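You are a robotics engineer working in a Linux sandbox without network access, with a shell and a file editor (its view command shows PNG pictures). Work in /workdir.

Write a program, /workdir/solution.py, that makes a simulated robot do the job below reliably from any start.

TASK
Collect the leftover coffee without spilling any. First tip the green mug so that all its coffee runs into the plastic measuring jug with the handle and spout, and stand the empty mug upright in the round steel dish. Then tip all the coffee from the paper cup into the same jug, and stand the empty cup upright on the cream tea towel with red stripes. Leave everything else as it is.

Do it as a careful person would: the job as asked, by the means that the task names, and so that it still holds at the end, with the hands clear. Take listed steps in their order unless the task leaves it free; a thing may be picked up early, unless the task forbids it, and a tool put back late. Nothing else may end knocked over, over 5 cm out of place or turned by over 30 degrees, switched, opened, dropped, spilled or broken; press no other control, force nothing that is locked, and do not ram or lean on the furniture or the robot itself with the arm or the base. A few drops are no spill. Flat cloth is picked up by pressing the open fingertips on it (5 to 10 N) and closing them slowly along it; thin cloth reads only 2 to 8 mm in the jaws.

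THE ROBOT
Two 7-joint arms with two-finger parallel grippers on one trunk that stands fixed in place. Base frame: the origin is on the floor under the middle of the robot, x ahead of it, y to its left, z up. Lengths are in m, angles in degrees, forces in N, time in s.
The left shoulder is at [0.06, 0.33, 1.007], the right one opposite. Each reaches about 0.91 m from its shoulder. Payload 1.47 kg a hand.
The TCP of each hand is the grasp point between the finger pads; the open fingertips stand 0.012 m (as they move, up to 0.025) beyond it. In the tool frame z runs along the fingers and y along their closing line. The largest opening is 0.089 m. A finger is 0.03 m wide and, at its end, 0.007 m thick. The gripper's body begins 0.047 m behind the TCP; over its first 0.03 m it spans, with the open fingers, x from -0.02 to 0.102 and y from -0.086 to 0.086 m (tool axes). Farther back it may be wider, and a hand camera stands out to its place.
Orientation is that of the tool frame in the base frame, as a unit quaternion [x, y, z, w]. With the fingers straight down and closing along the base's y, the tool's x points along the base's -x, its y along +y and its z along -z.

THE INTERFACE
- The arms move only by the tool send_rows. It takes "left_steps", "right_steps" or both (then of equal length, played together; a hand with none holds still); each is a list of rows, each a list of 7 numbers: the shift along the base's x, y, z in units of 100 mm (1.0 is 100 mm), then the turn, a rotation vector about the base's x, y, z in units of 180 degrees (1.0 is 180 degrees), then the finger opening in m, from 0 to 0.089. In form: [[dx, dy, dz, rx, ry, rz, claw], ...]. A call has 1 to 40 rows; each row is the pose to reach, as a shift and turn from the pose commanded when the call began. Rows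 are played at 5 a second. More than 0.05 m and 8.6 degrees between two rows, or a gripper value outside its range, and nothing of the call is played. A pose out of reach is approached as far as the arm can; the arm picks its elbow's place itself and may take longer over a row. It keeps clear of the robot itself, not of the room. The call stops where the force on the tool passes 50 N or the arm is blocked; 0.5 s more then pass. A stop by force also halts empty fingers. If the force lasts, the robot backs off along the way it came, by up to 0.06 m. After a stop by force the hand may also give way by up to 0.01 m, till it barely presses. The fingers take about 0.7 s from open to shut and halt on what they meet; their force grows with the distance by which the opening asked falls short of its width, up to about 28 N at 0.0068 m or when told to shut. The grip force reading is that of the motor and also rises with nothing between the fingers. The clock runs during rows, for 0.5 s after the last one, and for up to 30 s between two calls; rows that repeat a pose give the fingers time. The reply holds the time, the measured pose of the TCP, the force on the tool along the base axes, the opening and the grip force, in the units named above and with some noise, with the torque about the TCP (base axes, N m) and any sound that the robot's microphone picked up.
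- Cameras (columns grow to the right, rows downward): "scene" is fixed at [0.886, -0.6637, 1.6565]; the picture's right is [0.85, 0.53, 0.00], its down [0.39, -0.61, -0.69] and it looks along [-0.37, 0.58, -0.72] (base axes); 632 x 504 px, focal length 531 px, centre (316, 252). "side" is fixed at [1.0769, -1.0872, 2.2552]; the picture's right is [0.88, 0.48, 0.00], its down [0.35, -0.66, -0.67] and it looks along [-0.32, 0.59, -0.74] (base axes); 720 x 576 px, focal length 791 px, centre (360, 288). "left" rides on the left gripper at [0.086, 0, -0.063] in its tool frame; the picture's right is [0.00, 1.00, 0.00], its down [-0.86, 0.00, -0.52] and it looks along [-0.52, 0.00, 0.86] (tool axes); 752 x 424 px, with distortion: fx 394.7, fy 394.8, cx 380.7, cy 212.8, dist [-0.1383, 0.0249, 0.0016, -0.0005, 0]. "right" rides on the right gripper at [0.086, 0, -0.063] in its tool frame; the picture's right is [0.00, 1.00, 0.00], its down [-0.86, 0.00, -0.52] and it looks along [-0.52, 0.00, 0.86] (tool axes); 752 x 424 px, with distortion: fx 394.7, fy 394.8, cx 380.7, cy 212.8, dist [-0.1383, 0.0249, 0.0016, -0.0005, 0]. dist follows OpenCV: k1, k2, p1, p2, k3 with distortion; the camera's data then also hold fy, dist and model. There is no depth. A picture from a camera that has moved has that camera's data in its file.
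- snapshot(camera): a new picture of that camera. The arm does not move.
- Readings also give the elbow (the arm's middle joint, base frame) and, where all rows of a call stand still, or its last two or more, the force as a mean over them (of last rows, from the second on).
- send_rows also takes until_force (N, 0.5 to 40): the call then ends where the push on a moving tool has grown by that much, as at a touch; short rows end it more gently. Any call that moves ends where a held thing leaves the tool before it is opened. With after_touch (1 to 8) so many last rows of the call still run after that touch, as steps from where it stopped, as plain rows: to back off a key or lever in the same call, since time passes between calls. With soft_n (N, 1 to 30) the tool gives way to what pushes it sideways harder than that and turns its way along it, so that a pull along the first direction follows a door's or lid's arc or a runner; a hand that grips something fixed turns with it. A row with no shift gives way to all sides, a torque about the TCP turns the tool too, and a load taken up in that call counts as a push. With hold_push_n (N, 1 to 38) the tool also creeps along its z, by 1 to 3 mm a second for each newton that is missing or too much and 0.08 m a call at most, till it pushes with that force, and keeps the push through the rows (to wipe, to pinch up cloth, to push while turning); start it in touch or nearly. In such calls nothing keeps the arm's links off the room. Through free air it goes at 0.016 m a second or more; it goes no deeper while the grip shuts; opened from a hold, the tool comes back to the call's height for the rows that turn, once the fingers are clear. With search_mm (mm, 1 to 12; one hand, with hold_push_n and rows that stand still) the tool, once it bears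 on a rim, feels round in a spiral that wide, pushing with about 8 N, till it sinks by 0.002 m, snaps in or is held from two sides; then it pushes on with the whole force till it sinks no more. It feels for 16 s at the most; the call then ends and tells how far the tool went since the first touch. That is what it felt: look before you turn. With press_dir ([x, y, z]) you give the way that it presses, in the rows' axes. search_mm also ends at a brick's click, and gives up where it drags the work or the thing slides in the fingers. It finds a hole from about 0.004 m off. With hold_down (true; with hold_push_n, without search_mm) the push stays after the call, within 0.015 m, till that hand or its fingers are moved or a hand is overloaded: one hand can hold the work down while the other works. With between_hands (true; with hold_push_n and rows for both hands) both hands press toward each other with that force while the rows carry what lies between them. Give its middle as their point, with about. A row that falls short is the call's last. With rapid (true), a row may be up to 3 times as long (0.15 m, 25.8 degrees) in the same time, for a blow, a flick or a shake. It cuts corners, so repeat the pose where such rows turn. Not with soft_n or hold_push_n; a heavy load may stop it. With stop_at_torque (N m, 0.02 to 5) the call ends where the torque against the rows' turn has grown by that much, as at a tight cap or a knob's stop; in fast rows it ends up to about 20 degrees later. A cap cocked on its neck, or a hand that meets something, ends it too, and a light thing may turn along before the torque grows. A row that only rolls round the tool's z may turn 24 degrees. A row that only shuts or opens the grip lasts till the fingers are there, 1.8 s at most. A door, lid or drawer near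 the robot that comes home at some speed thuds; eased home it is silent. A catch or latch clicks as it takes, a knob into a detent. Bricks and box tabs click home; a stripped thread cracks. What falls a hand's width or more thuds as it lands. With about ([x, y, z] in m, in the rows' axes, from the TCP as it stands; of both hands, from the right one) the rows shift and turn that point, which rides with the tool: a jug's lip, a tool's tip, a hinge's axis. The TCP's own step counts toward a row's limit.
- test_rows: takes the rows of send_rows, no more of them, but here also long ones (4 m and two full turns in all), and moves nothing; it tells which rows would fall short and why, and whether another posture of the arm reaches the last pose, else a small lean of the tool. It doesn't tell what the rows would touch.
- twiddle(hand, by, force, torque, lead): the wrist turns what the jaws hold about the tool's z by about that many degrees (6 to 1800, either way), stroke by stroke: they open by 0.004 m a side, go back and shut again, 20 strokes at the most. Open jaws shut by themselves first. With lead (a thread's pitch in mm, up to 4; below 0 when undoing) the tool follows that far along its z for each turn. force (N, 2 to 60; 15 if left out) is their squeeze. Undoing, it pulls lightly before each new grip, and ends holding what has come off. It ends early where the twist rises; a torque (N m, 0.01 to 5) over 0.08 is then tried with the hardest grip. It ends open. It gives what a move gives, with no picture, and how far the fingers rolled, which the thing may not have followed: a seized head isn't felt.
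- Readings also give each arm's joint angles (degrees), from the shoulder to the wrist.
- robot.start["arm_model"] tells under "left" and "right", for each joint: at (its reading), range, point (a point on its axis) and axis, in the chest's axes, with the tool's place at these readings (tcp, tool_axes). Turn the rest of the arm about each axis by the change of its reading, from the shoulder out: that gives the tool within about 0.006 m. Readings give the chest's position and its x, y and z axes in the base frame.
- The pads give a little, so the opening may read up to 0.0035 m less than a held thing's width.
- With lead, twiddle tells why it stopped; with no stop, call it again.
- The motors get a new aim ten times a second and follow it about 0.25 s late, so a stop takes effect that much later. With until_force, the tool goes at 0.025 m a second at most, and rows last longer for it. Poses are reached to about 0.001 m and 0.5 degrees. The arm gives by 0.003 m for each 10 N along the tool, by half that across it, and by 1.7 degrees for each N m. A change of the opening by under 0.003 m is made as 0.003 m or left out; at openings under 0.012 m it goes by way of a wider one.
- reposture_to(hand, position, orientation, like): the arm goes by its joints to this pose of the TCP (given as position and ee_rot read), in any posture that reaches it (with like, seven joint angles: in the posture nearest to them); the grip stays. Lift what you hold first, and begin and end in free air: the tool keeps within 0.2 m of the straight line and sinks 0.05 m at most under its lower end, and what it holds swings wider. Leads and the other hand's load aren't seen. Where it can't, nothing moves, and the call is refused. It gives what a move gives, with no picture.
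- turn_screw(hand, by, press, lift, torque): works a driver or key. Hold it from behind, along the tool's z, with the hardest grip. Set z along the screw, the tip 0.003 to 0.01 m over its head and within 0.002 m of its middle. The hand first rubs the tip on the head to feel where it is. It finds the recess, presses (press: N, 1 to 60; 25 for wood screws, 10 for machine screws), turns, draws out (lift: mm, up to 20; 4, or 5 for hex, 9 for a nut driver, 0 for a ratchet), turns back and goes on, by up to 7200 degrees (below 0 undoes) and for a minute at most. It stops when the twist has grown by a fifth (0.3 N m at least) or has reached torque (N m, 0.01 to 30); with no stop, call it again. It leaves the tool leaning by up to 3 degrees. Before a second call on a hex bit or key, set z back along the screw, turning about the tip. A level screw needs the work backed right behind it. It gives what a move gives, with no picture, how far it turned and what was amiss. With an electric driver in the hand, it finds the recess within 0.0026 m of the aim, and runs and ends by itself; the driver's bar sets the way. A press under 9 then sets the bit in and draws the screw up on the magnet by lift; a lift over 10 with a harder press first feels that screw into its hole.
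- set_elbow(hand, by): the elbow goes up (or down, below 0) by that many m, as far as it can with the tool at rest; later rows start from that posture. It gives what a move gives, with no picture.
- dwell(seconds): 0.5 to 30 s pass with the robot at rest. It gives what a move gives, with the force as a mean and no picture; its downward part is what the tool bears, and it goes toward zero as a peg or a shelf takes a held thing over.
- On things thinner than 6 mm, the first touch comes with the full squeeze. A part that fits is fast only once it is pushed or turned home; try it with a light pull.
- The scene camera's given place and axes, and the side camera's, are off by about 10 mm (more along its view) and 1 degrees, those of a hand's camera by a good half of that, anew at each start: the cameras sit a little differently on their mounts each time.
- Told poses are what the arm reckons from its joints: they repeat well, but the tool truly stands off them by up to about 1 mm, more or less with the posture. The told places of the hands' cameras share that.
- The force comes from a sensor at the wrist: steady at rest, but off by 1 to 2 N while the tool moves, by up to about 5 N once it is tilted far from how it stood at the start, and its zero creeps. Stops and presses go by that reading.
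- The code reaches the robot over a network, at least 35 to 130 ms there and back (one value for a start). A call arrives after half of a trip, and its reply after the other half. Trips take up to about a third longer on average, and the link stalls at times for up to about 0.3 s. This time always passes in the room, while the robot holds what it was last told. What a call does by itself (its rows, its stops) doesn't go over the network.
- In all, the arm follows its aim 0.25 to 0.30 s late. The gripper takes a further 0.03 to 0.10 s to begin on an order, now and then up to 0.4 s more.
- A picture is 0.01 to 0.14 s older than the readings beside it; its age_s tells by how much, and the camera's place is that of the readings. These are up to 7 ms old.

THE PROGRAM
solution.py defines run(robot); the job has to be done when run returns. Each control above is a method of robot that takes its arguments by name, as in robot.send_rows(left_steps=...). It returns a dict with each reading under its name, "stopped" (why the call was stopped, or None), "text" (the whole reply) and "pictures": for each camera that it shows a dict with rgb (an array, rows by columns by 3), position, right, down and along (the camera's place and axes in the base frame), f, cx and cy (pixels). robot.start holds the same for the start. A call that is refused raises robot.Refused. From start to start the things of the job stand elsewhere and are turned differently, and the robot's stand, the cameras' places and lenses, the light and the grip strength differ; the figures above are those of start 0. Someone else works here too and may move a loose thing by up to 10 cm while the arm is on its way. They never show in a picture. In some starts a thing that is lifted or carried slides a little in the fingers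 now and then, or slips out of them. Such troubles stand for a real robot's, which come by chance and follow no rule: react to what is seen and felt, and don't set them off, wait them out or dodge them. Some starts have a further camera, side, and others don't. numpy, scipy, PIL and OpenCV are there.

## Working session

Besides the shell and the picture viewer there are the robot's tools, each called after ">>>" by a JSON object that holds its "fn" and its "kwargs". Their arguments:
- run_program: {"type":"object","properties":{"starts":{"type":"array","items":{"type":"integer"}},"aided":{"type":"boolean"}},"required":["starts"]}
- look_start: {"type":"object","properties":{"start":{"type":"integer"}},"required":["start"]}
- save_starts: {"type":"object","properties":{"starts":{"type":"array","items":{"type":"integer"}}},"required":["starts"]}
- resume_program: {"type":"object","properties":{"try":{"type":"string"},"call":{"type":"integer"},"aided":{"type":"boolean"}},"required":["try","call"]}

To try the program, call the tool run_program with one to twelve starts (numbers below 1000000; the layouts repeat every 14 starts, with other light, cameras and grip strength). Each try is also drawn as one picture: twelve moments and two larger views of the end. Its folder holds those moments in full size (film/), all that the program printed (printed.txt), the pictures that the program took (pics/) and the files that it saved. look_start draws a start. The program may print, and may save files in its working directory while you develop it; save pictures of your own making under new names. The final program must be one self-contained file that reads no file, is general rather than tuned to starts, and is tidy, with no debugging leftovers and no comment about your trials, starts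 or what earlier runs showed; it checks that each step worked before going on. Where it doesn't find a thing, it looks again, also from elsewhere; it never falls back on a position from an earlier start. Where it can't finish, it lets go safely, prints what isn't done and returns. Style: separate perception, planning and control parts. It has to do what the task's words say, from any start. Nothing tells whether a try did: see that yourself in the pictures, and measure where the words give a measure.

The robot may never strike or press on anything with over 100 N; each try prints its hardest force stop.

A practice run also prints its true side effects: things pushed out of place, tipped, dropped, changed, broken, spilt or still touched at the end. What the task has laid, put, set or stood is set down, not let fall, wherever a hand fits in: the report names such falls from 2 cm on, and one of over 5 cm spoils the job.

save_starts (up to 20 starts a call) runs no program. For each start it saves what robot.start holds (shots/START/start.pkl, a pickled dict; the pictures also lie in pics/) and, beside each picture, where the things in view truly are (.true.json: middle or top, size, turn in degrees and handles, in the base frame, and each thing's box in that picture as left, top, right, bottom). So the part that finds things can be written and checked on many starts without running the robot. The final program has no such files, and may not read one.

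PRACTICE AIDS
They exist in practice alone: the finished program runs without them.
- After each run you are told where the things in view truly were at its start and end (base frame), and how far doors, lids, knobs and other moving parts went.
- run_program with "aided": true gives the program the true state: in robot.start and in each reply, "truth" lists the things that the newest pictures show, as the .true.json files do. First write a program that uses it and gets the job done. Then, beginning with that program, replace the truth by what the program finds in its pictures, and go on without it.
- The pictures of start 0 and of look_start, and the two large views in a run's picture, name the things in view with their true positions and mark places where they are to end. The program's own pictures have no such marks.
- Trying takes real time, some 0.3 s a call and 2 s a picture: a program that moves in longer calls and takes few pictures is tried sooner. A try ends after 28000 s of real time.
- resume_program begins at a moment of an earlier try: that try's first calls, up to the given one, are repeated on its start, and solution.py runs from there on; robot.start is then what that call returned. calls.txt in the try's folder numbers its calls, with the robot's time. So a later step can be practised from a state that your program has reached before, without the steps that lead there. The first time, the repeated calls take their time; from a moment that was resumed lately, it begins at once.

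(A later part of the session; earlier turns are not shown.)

View /workdir/runs/007_start8/film.png

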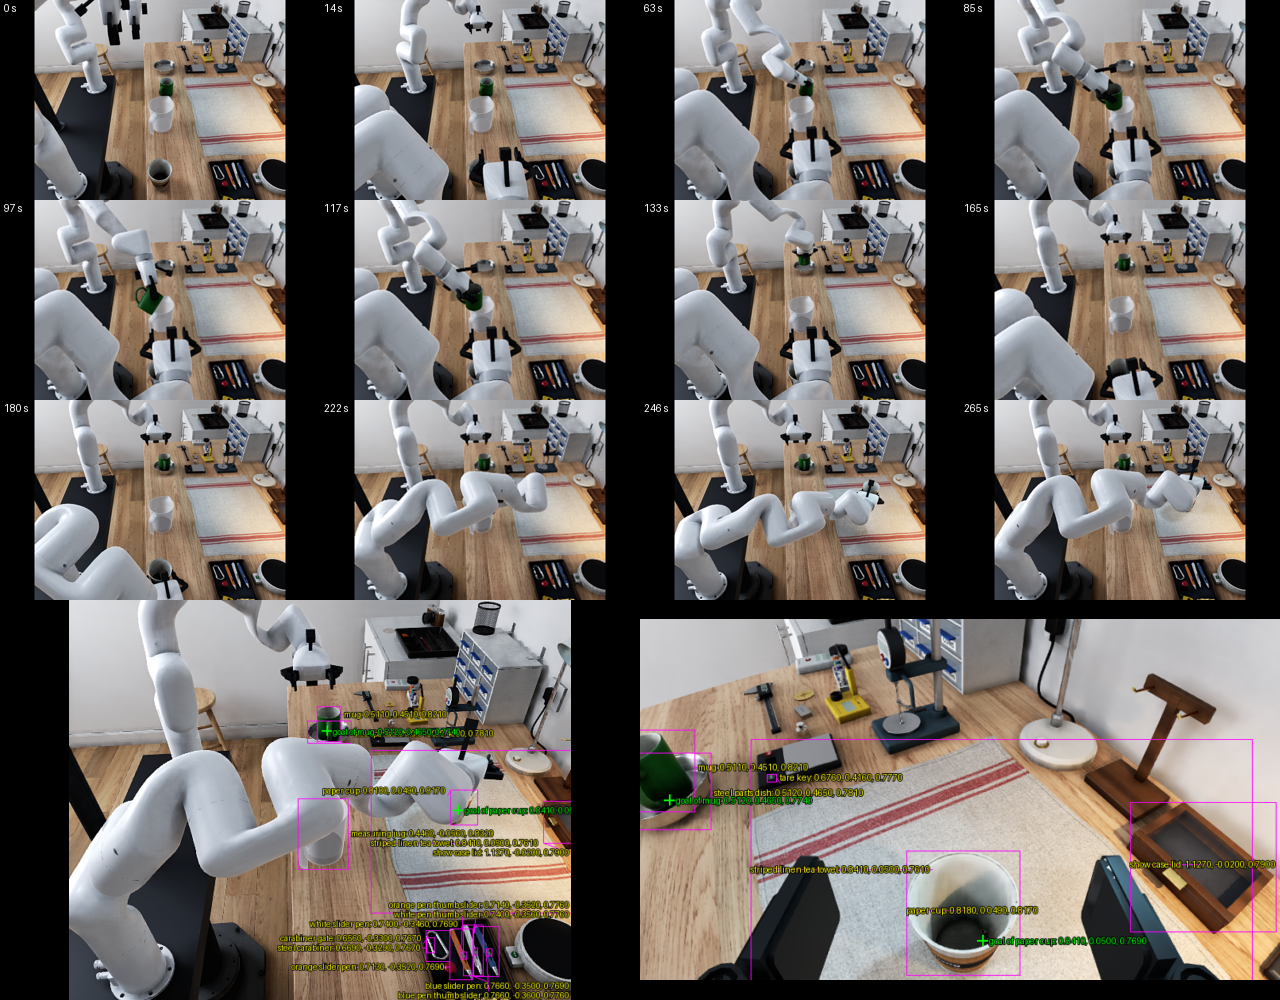

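```bash
cd /workdir; ls; wc -l src/*; cat mk.sh; cat src/0_head.py
```

```text
V.pkl
__pycache__
base.py
bk.py
c1.py
c2.py
c3.py
cam.py
common.py
ex1.py
inhand.py
kin.py
lib.py
mk.sh
mont.py
off.py
pics
runs
shots
solution.py
src
start0
summ.py
t_cal.py
t_cls.py
t_col.py
t_err.py
t_fit.py
t_fp.py
t_hand.py
t_loc.py
t_ov.py
t_plan.py
t_sc.py
t_share.py
t_tow.py
t_trk.py
t_x.py
v
  199 src/0_head.py
  420 src/1_see.py
  383 src/2_plan.py
   90 src/3_control.py
  362 src/4_job.py
   65 src/dev.py
   38 src/stub_see.py
 1557 total
#!/bin/bash
cd /workdir
case $1 in
 dev) cat src/0_head.py src/1_see.py src/2_plan.py src/3_control.py src/4_job.py src/dev.py > solution.py;;
 final) cat src/0_head.py src/1_see.py src/2_plan.py src/3_control.py src/4_job.py | grep -v '^ *LOG' > solution.py;;
esac
python3 -m py_compile solution.py && wc -l solution.py
"""Collect leftover coffee: empty the green mug and then the paper cup into the measuring jug,
and stand the mug in the steel dish and the cup on the striped tea towel.

Parts: shapes and geometry, perception, planning, control, the job.
Lengths are in metres, angles in radians, poses are 4 x 4 matrices in the base frame.
"""
from dataclasses import dataclass, field, replace
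from functools import cached_property

import cv2
import numpy as np
from scipy.optimize import least_squares
from scipy.spatial.distance import cdist
from scipy.spatial.transform import Rotation


# ======================================================================================
# Shapes and geometry
# ======================================================================================

DEG = np.pi / 180
UP = np.array([0.0, 0.0, 1.0])
RING = np.array([(np.cos(a), np.sin(a), 0) for a in np.arange(12) * 30 * DEG])
SIDES = ("left", "right")


class Trouble(Exception):
    """A step cannot be done."""


@dataclass(frozen=True, eq=False)
class Shape:
    """An open round vessel. Its frame lies in the middle of its rim, with z along its axis."""
    name: str
    rim: float              # outer radius at the rim
    foot: float             # outer radius at the foot
    height: float
    floor: float            # height of the inner floor
    handle: tuple = ()      # middle line of the handle: (distance from the axis, depth under the rim)
    spout: float = 0.0      # how far the spout, opposite the handle, stands out
    bands: tuple = ()       # depths at which the wall changes its colour

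    def radius(self, depth):
        return self.rim + (self.foot - self.rim) * np.clip(depth / self.height, 0, 1)

    def hull(self):
        """Points on the rim and the foot."""
        return np.vstack([self.rim * RING, self.foot * RING - self.height * UP])


MUG = Shape("green mug", 0.039, 0.037, 0.095, 0.007,
            handle=((0.048, 0.017), (0.058, 0.017), (0.068, 0.025), (0.072, 0.040), (0.068, 0.057),
                    (0.058, 0.070), (0.048, 0.076)))
CUP = Shape("paper cup", 0.045, 0.0305, 0.112, 0.007, bands=(0.021, 0.046, 0.065, 0.088))
JUG = Shape("measuring jug", 0.060, 0.0495, 0.145, 0.003, spout=0.012,
            handle=((0.068, 0.012), (0.078, 0.012), (0.088, 0.015), (0.094, 0.028), (0.095, 0.048),
                    (0.096, 0.068), (0.096, 0.088)))
DISH = Shape("steel dish", 0.075, 0.058, 0.042, 0.014)

TOWEL_HALF = np.array([0.21, 0.22, 0.0])        # half the stripes' length, and half their distance
TOWEL_HEM = 0.02
TOWEL_THICKNESS = 0.002


@dataclass
class Thing:
    """A vessel that stands upright."""
    shape: Shape
    rim: np.ndarray         # middle of the rim
    yaw: float = 0.0        # direction of the handle
    fit: float = 0.0        # how well it was seen there, up to about 1


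@dataclass
class Load:
    """A vessel in a hand."""
    shape: Shape
    hold: np.ndarray        # pose of the tool in the vessel's frame
    handle: float           # direction of the handle in the vessel's frame

    def pose(self, tool):
        return tool @ np.linalg.inv(self.hold)

    def points(self):
        """Points that span the vessel, in its own frame."""
        handle = [(out + 0.006) * heading(self.handle) - depth * UP for out, depth in self.shape.handle]
        return np.vstack([self.shape.hull(), *handle])


@dataclass
class Towel:
    """The part of the tea towel that lies between its stripes, which run along its x."""
    pose: np.ndarray

    def inset(self, points):
        """How far points lie inside its border."""
        return (TOWEL_HALF - np.abs((points - place_of(self.pose)) @ self.pose[:3, :3]))[..., :2].min(-1)


@dataclass
class World:
    """What is known of the bench."""
    table: float
    things: dict = field(default_factory=dict)
    towel: Towel = None
    clutter: np.ndarray = None      # height to keep above, for each cell of the bench map

    def stand(self, shape, places):
        """Where the rim of a vessel is that stands at these places (x, y): on the bench, or in the dish."""
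        rims = np.c_[places, np.full(len(places), self.table + shape.height)]
        if shape is not DISH and DISH in self.things:
            rims[:, 2] += DISH.floor * (length(places - self.things[DISH].rim[:2]) < DISH.rim - shape.foot)
        return rims

    def clutter_at(self, points):
        if self.clutter is None:
            return 0.0
        cells = np.clip((points[..., :2] - BENCH_CORNER) // MAP_CELL, 0, np.subtract(self.clutter.shape, 1)).astype(int)
        return self.clutter[cells[..., 0], cells[..., 1]]


BENCH_CORNER = np.array([0.2, -0.9])    # the part of the base's x-y plane that is mapped
BENCH_SIZE = np.array([1.0, 1.8])
MAP_CELL = 0.01


def heading(angle):
    angle = np.asarray(angle, float)
    return np.stack([np.cos(angle), np.sin(angle), np.zeros_like(angle)], -1)


def bearing(vector):
    return np.arctan2(vector[..., 1], vector[..., 0])


def wrap(angle):
    return (angle + np.pi) % (2 * np.pi) - np.pi


def length(vector):
    return np.linalg.norm(vector, axis=-1)


def turn(rotvec):
    rotvec = np.asarray(rotvec, float)
    return Rotation.from_rotvec(rotvec.reshape(-1, 3)).as_matrix().reshape(rotvec.shape[:-1] + (3, 3))


def turn_between(start, end):
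    """Rotation vector, in base axes, from one pose to another."""
    change = end[..., :3, :3] @ np.swapaxes(start[..., :3, :3], -1, -2)
    return Rotation.from_matrix(change.reshape(-1, 3, 3)).as_rotvec().reshape(change.shape[:-1])


def frame(position, rotation=np.eye(3)):
    position = np.asarray(position, float)
    pose = np.zeros(np.broadcast_shapes(position.shape[:-1], rotation.shape[:-2]) + (4, 4))
    pose[..., :3, :3], pose[..., :3, 3], pose[..., 3, 3] = rotation, position, 1
    return pose


def upright(position, yaw):
    return frame(position, turn(np.asarray(yaw, float)[..., None] * UP))


def place_of(pose):
    return pose[..., :3, 3]


def apply(pose, points):
    """Points (n, 3) given in the frame of each pose, in the base frame."""
    return points @ np.swapaxes(pose[..., :3, :3], -1, -2) + pose[..., None, :3, 3]


def glide(start, end, shares):
    """Poses at the given shares of the straight way from start to end."""
    shift, spin = place_of(end) - place_of(start), turn_between(start, end)
    shares = np.asarray(shares)[:, None]
    return frame(place_of(start)[..., None, :] + shares * shift[..., None, :],
                 turn(shares * spin[..., None, :]) @ start[..., None, :3, :3])


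def lattice(*reaches):
    """All whole-numbered points within the reaches."""
    return np.stack(np.meshgrid(*(np.arange(-n, n + 1) for n in reaches), indexing="ij"), -1).reshape(-1, len(reaches))


def even(steps):
    return np.arange(1, steps + 1) / steps


def eased(steps):
    return (1 - np.cos(np.pi * even(steps))) / 2


def at_height(points, z):
    return np.asarray(points) * [1, 1, 0] + z * UP
```

```bash
cd /workdir; cat src/1_see.py
```

```text
# ======================================================================================
# Perception
# ======================================================================================

FLAT_CELL = 0.0015          # resolution of pictures laid flat on the bench for matching
SEARCH_STEP = 0.005
FARTHEST = 1.0              # vessels are sought up to this x, which is as far as the arms reach
LEAST_FIT = 0.42            # confirms a vessel at its last place
CLEAR_FIT = 0.50            # finds it at a new place
GOOD_FIT = 0.62             # is trusted more than any earlier sighting
SAME_PLACE = 0.015
LOG = []
MOUNT_ERROR = np.array([0.015] * 3 + [1.4 * DEG] * 3)      # how far a camera may sit off its told pose


def bench_grid(cell, z):
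    """The middle of each cell of the bench map, at a height."""
    x, y = (corner + cell * (np.arange(round(size / cell)) + 0.5) for corner, size in zip(BENCH_CORNER, BENCH_SIZE))
    return np.dstack([*np.meshgrid(x, y, indexing="ij"), np.full((len(x), len(y)), z)])


def mount_change(correction):
    return frame(correction[..., :3], turn(correction[..., 3:]))


class Camera:
    """What is learnt of one camera: how it truly sits on its mount, and the colour it gives the bench."""

    def __init__(self, name):
        self.name, self.correction, self.wood = name, np.zeros(6), None


class View:
    """One picture, with its camera's geometry and what of the robot stands in the way."""

    def __init__(self, camera, picture, arms):
        self.camera, self.rgb = camera, np.ascontiguousarray(picture["rgb"][..., :3])
        axes = np.array([picture["right"], picture["down"], picture["along"]]).T
        self.told = frame(picture["position"], Rotation.from_matrix(axes).as_matrix())
        self.focal = np.array([picture["f"], picture.get("fy", picture["f"])])
        self.centre = np.array([picture["cx"], picture["cy"]], float)
        self.distortion = np.array(picture.get("dist", np.zeros(5)), float)
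        self.robot = np.vstack([arm.spheres() for arm in arms])
        self.loads = {arm.load.shape: arm.load.pose(arm.tool) for arm in arms if arm.load}
        self.pose = self.told @ mount_change(camera.correction)
        self.edge_maps, self.landmarks, self.matches = {}, None, {}

    def project(self, points):
        """Pixels and depths of points."""
        local = (points - place_of(self.pose)) @ self.pose[:3, :3]
        x, y = (local[..., k] / np.maximum(local[..., 2], 1e-3) for k in (0, 1))
        k1, k2, p1, p2, k3 = self.distortion
        if self.distortion.any():
            r2 = np.minimum(x * x + y * y, 2.5)
            gain = 1 + r2 * (k1 + r2 * (k2 + r2 * k3)) + 2 * np.clip(p1 * y + p2 * x, -0.1, 0.1)
            x, y = x * gain + p2 * r2, y * gain + p1 * r2
        return np.stack([x, y], -1) * self.focal + self.centre, local[..., 2]

    def rays(self, pixels):
        """Lines of sight in the camera's own axes."""
        matrix = np.array([[self.focal[0], 0, self.centre[0]], [0, self.focal[1], self.centre[1]], [0, 0, 1]])
        flat = cv2.undistortPointsIter(pixels.reshape(-1, 1, 2), matrix, self.distortion, None, None, (3, 30, 1e-9))
        return np.c_[flat.reshape(-1, 2), np.ones(len(flat))]

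    @staticmethod
    def sample(image, pixels, level=0):
        """Values of an image, which may be a pyramid level, at pixels (n, m, 2); zero outside."""
        pixels = np.clip(pixels / 2 ** level, -9, 9999).astype(np.float32)
        return np.concatenate([cv2.remap(image, part, None, cv2.INTER_LINEAR)
                               for part in np.array_split(pixels, len(pixels) // 30000 + 1)])

    def edges(self, level):
        """Edge direction as a doubled angle, with length near 1 on clear edges and 0 on plain ground."""
        if level not in self.edge_maps:
            image = np.log(self.rgb.astype(np.float32) + 25)
            for _ in range(level):
                image = cv2.pyrDown(image)
            image = cv2.GaussianBlur(image, (0, 0), 0.7)
            image += 1.5 * (image - image.mean(2, keepdims=True))       # colour tells more than shade
            gx, gy = (cv2.Sobel(image, cv2.CV_32F, *axis, scale=1 / 8) for axis in ((1, 0), (0, 1)))
            xx, yy, xy = (gx * gx).mean(2), (gy * gy).mean(2), (gx * gy).mean(2)
            self.edge_maps[level] = np.dstack([xx - yy, 2 * xy]) / (xx + yy + 0.03 ** 2)[..., None]
        return self.edge_maps[level]

    @cached_property
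    def tints(self):
        """Red over green, green over blue, and brightness, as logarithms."""
        red, green, blue = cv2.split(np.log(cv2.GaussianBlur(self.rgb, (0, 0), 1).astype(np.float32) + 8))
        return np.dstack([red - green, green - blue, green])

    @cached_property
    def colours(self):
        """Masks of the colours that matter, judged against the bench's wood."""
        red, yellow, light = cv2.split(self.tints - self.camera.wood)
        plain = np.abs(red - yellow) < 0.2
        masks = {"green": (red < -0.3) & (yellow > 0.1),
                 "red": (red - yellow > 0.14) & (red < 0.6) & (light > -0.9),
                 "grey": plain & (red + yellow < -0.12),
                 "pale": plain & (red + yellow < -0.12) & (light > -0.7),
                 "wood": plain & (red + yellow >= -0.12) & (red + yellow < 0.5) & (light > -0.7)}
        return {name: mask.astype(np.float32) for name, mask in masks.items()}

    def cover(self, bodies):
        """For each pixel, the depth of the nearest of the convex bodies, each given by points."""
        nearest = np.full(self.rgb.shape[:2], 9.0, np.float32)
        for pixels, depth in sorted(map(self.project, bodies), key=lambda body: -body[1].mean()):
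            if depth.min() > 0.015:
                cv2.fillConvexPoly(nearest, cv2.convexHull(np.round(pixels).astype(np.int32)), float(depth.mean()))
        return nearest

    def blockers(self, things=(), but=None):
        """For each pixel, the depth beyond which the robot, its loads or the things hide the rest."""
        vessels = {thing.shape: frame(thing.rim) for thing in things} | self.loads
        return self.cover([ball[:3] + ball[3] * RING @ self.pose[:3, :3].T for ball in self.robot]
                          + [apply(pose, shape.hull()) for shape, pose in vessels.items() if shape is not but])

    def shows(self, pixels, depth, blockers):
        return (depth > 0.02) & (depth < self.sample(blockers, pixels))

    def colour_at(self, points, colour, blockers):
        """Whether points (n, m, 3) are seen to have the colour, and whether they are seen at all."""
        pixels, depth = self.project(points)
        shown = self.shows(pixels, depth, blockers)
        return np.array([self.sample(self.colours[colour], pixels) * shown, shown])


class Eyes:
    """Takes pictures, and keeps what is learnt of the cameras."""

    def __init__(self, robot):
        self.robot = robot
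        self.cameras = {name: Camera(name) for name in robot.start["pictures"]}

    def first_look(self, arms):
        return [View(self.cameras[name], picture, arms) for name, picture in self.robot.start["pictures"].items()]

    def look(self, arms):
        return [View(camera, self.robot.snapshot(camera=name)["pictures"][name], arms)
                for name, camera in self.cameras.items()]


# ---- correcting the cameras' poses by the grain of the bench

def landmarks(view, table):
    """Distinct spots of the bench: their places, lines of sight and descriptors."""
    if view.landmarks is None:
        pixels, depth = view.project(bench_grid(FLAT_CELL, table))
        flat = view.sample(cv2.cvtColor(view.rgb, cv2.COLOR_RGB2GRAY), pixels)
        clear = cv2.erode(view.shows(pixels, depth, view.blockers()).astype(np.uint8), np.ones((11, 11)))
        spots, descriptors = cv2.SIFT_create(3000, contrastThreshold=0.012).detectAndCompute(flat, clear)
        if len(spots) < 20:
            return None
        places = BENCH_CORNER + FLAT_CELL * (np.array([spot.pt[::-1] for spot in spots]) + 0.5)
        rays = view.rays(view.project(np.c_[places, np.full(len(places), table)])[0])
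        view.landmarks = places, rays, descriptors / length(descriptors)[:, None]
    return view.landmarks


def common_spots(one, other, table, reach):
    """Lines of sight from two views to the same spots, which all lie in one plane."""
    if other not in one.matches:
        one.matches[other] = None
        marks = landmarks(one, table), landmarks(other, table)
        if None not in marks:
            (places, rays, descriptors), (places2, rays2, descriptors2) = marks
            unlike = 1 - descriptors @ descriptors2.T + (cdist(places, places2, "sqeuclidean") > reach ** 2)
            best, second = np.partition(unlike, 1, axis=1)[:, :2].T
            own = np.flatnonzero(best < 0.6 * np.minimum(second, 0.4))
            partner = unlike[own].argmin(1)
            if len(own) >= 20:
                agree = cv2.findHomography(1000 * places[own], 1000 * places2[partner], cv2.RANSAC, 1.5)[1]
                if agree is not None and agree.sum() >= 18:
                    keep = np.flatnonzero(agree)[::max(1, agree.sum() // 50)]
                    one.matches[other] = rays[own[keep]], rays2[partner[keep]]
    return one.matches[other]


def calibrate(views, table, reach):
    """Correct the cameras so that all views agree on the bench top; returns its height.

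    The table height is a first guess, and reach is how far a spot may seem to lie off with it.
    """
    cameras = list(dict.fromkeys(view.camera for view in views))
    pairs = [(i, j, spots) for i in range(len(views)) for j in range(i)
             if length(place_of(views[i].told - views[j].told)) > 0.01
             and (spots := common_spots(views[i], views[j], table, reach))]
    if not pairs:
        raise Trouble("cannot see the bench")
    seen_in = np.concatenate([np.tile([i, j], (len(spots[0]), 1)) for i, j, spots in pairs])
    rays = np.concatenate([np.stack(spots, 1) for _, _, spots in pairs])
    told, owner = np.array([view.told for view in views]), [cameras.index(view.camera) for view in views]

    def misfit(unknowns, tolerance):
        corrections = unknowns[1:].reshape(-1, 6)
        poses = (told @ mount_change(corrections)[owner])[seen_in]
        sight = (poses[..., :3, :3] @ rays[..., None])[..., 0]
        sight *= ((unknowns[0] - poses[..., 2, 3]) / sight[..., 2])[..., None]
        hits = place_of(poses) + sight
        angles = (hits[:, 0, :2] - hits[:, 1, :2]) / length(sight).mean(1, keepdims=True) / tolerance
        return np.r_[(angles / np.sqrt(1 + length(angles)[:, None])).ravel(), (corrections / MOUNT_ERROR).ravel()]

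    unknowns = np.r_[table, np.ravel([camera.correction for camera in cameras])]
    for tolerance in (0.02, 0.001):
        unknowns = least_squares(misfit, unknowns, x_scale=0.01, max_nfev=40, args=(tolerance,)).x
    for camera, correction in zip(cameras, unknowns[1:].reshape(-1, 6)):
        camera.correction = correction
    for view in views:
        view.pose = view.told @ mount_change(view.camera.correction)
    return unknowns[0]


def learn_wood(views, table):
    """Note the colour that each camera gives the bench, which is mostly bare."""
    for view in views:
        pixels, depth = view.project(bench_grid(MAP_CELL, table))
        view.camera.wood = np.median(view.sample(view.tints, pixels)[view.shows(pixels, depth, view.blockers())], 0)


# ---- finding vessels by their outlines

def outline(shape, poses, eye):
    """The edges that a vessel shows to an eye, as lines (poses, lines, points, 3) in the base frame."""
    local = ((eye - place_of(poses))[:, None] @ poses[:, :3, :3])[:, 0]
    cone = shape.rim + (shape.rim - shape.foot) * local[:, 2] / shape.height
    half = np.arccos(np.clip(cone / np.maximum(length(local[:, :2]), 1e-6), -1, 1))[:, None, None]
    run, level = np.linspace(0, 1, 9), np.zeros(9)
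    walls = np.array([(level + sign, run * shape.height) for sign in (-1, 1)]
                     + [(sign * run, level + shape.height) for sign in (-1, 1)]
                     + [(2 * run - 1, level + depth) for depth in shape.bands])
    angles = np.concatenate([half * walls[:, 0], 0 * half + (np.arange(4)[:, None] + run) * np.pi / 2], 1)
    depths = np.concatenate([walls[:, 1] * (np.abs(np.cos(half)) < 1), np.zeros((len(poses), 4, 9))], 1)
    points = shape.radius(depths)[..., None] * heading(bearing(local)[:, None, None] + angles) - depths[..., None] * UP
    return apply(poses, points.reshape(len(poses), -1, 3)).reshape(points.shape)


def edge_support(view, lines, blockers, step):
    """For each set of lines: how well the picture's edges run along them, and how much of them is in view.

    The edges are taken as coarse as it suits a search in such steps.
    """
    pixels, depth = view.project(lines)
    stride = step * view.focal[0] / max(np.median(length(lines[:, 0, 0] - place_of(view.pose))), 0.05)
    level = int(np.clip(np.ceil(np.log2(stride / 2.6)), 0, 4))
    run = np.diff(pixels, axis=2).reshape(len(lines), -1, 2)
    middle = ((pixels[:, :, 1:] + pixels[:, :, :-1]) / 2).reshape(run.shape)
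    size = length(run) + 1e-6
    shown = view.shows(middle, depth[:, :, 1:].reshape(size.shape), blockers)
    edge = view.sample(view.edges(level), middle, level)
    along = (edge[..., 0] * (run[..., 1] ** 2 - run[..., 0] ** 2) - edge[..., 1] * 2 * run[..., 0] * run[..., 1]) / size
    return np.array([(along * shown).sum(1), (size * shown).sum(1)]) / size.sum(1)


def outline_score(shape, poses, sights, step):
    """How well the vessel fits the pictures at each pose, from about 0 by chance to 1."""
    scores = []
    for part in np.array_split(poses, len(poses) // 4000 + 1):
        fit, shown = sum(edge_support(view, outline(shape, part, place_of(view.pose)), blockers, step)
                         for view, blockers in sights)
        scores.append(fit / (shown + 0.3))
    return np.concatenate(scores)


def climb(score, start, steps):
    """Improve a guess on ever finer lattices; returns it with its score."""
    for step in steps:
        tries = start + step * lattice(*[2] * len(start))
        scores = score(tries, step)
        start = tries[scores.argmax()]
    return start, scores.max()


def search(score, guesses, steps):
    """Improve the four best guesses that lie apart; returns the winner with its score."""
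    scores, found = score(guesses, steps[0]), []
    for _ in range(4):
        start = guesses[scores.argmax()]
        scores = np.where(length(guesses - start) < 3.5 * steps[0], -1, scores)
        found.append(climb(score, start, steps[1:]))
    return max(found, key=lambda result: result[1])


def colour_share(shape, rims, sights):
    """How much of a vessel standing at each place would have its colour: a green wall, or a plain inside."""
    found = np.zeros((2, len(rims)))
    for view, blockers in sights:
        if shape is MUG:
            toward = place_of(view.pose) - rims
            wall = shape.rim * heading(bearing(toward)[:, None] + [-0.6, 0, 0.6]) - shape.height / 2 * UP
            sideways = length(toward[:, :2]) / length(toward)
            found += view.colour_at(rims[:, None] + wall, "green", blockers).sum(2) * sideways
        else:
            mouth = rims[:, None] + 0.5 * shape.rim * RING[::3]
            found += view.colour_at(mouth, "grey" if shape is CUP else "pale", blockers).sum(2)
    return found[0] / (found[1] + 0.5)


def handle_direction(thing, sights):
    """Where the handle points: where its colour shows beside the body. In doubt it has stayed."""
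    colour, telling = ("green", 1.0) if thing.shape is MUG else ("pale", 0.3)
    yaws = np.arange(-180, 180, 3) * DEG
    out, depth = np.transpose(thing.shape.handle)
    handles = thing.rim + out[:, None] * heading(yaws)[:, None] - depth[:, None] * UP
    score = 3.0 * np.exp(-(wrap(yaws - thing.yaw) / (8 * DEG)) ** 2) * (thing.fit > 0)
    for view, blockers in sights:
        beside = blockers * (view.cover([thing.rim + thing.shape.hull() * [1.15, 1.15, 1]]) > 8)
        score += (telling * view.colour_at(handles, colour, beside) - view.colour_at(handles, "wood", beside))[0].sum(1)
    return yaws[sum(np.roll(score, k) * (3 - abs(k)) for k in range(-2, 3)).argmax()]


def locate(shape, views, world, anywhere=False):
    """The vessel where it stands now, or None. It is sought near its last place, or else anywhere."""
    last = world.things.get(shape)
    others = [thing for thing in world.things.values() if thing is not last]
    sights = [(view, view.blockers([thing for thing in others if thing.shape is not DISH], shape)) for view in views]

    def near_last(places, distance):
        return length(places - last.rim[:2]) < distance if last else False

    def score(places, step):
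        return outline_score(shape, frame(world.stand(shape, places)), sights, step) + 0.06 * near_last(places, 0.008)

    if last and not anywhere:
        places = last.rim[:2] + SEARCH_STEP * lattice(26, 26)
    else:
        places = bench_grid(SEARCH_STEP, 0)[..., :2].reshape(-1, 2)
        places = places[places[:, 0] < FARTHEST]
    for other in others:
        if {shape, other.shape} != {MUG, DISH}:
            places = places[length(places - other.rim[:2]) > shape.foot + other.shape.foot]
    places = places[(colour_share(shape, world.stand(shape, places), sights) > 0.33) | near_last(places, SAME_PLACE)]
    if not len(places):
        return None
    place, fit = search(score, places, (SEARCH_STEP, 0.002, 0.0007))
    LOG.append(fit)
    if fit < (LEAST_FIT if near_last(place, SAME_PLACE) else CLEAR_FIT):
        return None
    if near_last(place, SAME_PLACE) and fit < min(last.fit, GOOD_FIT):
        return last
    thing = replace(last or Thing(shape, None), rim=world.stand(shape, place[None])[0])
    return replace(thing, fit=fit, yaw=handle_direction(thing, sights) if shape.handle else 0.0)


def locate_in_hand(load, tool, width, views, world):
    """The load as it lies in the fingers now, or None. It can slide on the pads and turn between them."""
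    sights = [(view, view.blockers(world.things.values(), load.shape)) for view in views]

    def holds(slips):
        """Slips are shifts along the vessel's axes and a turn about the closing line, as an arc."""
        return frame(place_of(load.hold) + slips[..., :3], turn(slips[..., 3:] / 0.05 * [0, 1, 0]) @ load.hold[:3, :3])

    def score(slips, step):
        poses = tool @ np.linalg.inv(holds(slips))
        unsqueezed = 2 * load.shape.radius(-load.hold[2, 3] - slips[:, 2] - 0.01)
        poses[:, :3, 1] *= np.minimum(width / unsqueezed, 1)[:, None]
        return outline_score(load.shape, poses, sights, step) - 3 * length(slips)

    for step, least_fit in ((0.003, LEAST_FIT), (0.006, 0.28)):
        slip, fit = search(score, step * lattice(6, 0, 8, 6), (step, step / 2.5, 0.0005))
        LOG.append(fit)
        if fit > least_fit:
            return replace(load, hold=holds(slip))
    return None


def is_running(load, tool, lip, view):
    """Whether the hand's own camera sees coffee on the inner wall at the lip, as a dark streak."""
    depths = np.linspace(0.008, 0.028, 9)[:, None]
    around = lip * np.array([0.0, 1.0])[:, None, None] + np.linspace(-8, 8, 3)[:, None] * DEG
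    wall = 0.85 * load.shape.radius(depths) * heading(around) - depths * UP
    clean, wet = np.median(view.sample(view.tints, view.project(apply(load.pose(tool), wall.reshape(2, -1, 3)))[0]), 1)
    LOG.append(wet[2] - clean[2])
    return wet[2] < clean[2] - 0.8


# ---- the towel and the rest of the bench

def locate_towel(views, world):
    """The towel, by its two bands of red stripes, or None."""
    cell = MAP_CELL / 4
    grid = bench_grid(cell, world.table)
    red, seen = sum(view.colour_at(grid, "red", view.blockers(world.things.values())) for view in views)
    evidence = cv2.GaussianBlur(((red - 0.2 * seen) / (seen + 0.1)).astype(np.float32), (0, 0), 3)
    bands = TOWEL_HALF * [(along, across, 0) for across in (-1, 1) for along in np.linspace(-1, 1, 22)]

    def pose(guess):
        """A guess is x, y and the direction of the stripes, as an arc."""
        return upright(at_height(guess, world.table + TOWEL_THICKNESS), guess[..., 2] / 0.2)

    def score(guesses, _=None):
        cells = (apply(pose(guesses), bands)[..., :2] - BENCH_CORNER) / cell - 0.5
        redness = View.sample(evidence, cells[..., ::-1]).reshape(len(guesses), 2, -1).mean(2)
        return redness.mean(1) + redness.min(1)

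    guesses = [*(BENCH_CORNER + BENCH_SIZE / 2), 0] + 0.02 * lattice(20, 35, 16)
    best, fit = search(score, guesses, (0.02, 0.01, 0.005, 0.002))
    LOG.append(fit)
    if fit < 0.45:
        return None
    if world.towel and score(np.array([[*world.towel.pose[:2, 3], 0.2 * bearing(world.towel.pose[:3, 0])]])) > 0.85 * fit:
        return world.towel
    return Towel(pose(best))


def map_clutter(views, world):
    """For each cell of the bench, the height above which some camera sees past to bare wood or the towel."""
    ground = bench_grid(MAP_CELL, world.table)
    levels = np.arange(0, 0.2, 0.015)
    free = np.zeros((len(levels), *ground.shape[:2]), bool)
    for view in views:
        eye, blockers = place_of(view.pose), view.blockers(world.things.values())
        for k, level in enumerate(levels):
            behind = eye + (ground + level * UP - eye) / (1 - level / (eye[2] - world.table))
            wood, shown = view.colour_at(behind, "wood", blockers)
            free[k] |= np.maximum(wood, shown * (world.towel.inset(behind) > -TOWEL_HEM)) > 0.5
    heights = np.where(free.any(0), levels[free.argmax(0)], levels[-1]).astype(np.float32)
    for thing in world.things.values():
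        heights[length((ground - thing.rim)[..., :2]) < thing.shape.rim + 0.04] = 0
    return cv2.dilate(cv2.medianBlur(heights, 3), np.ones((5, 5)))
```

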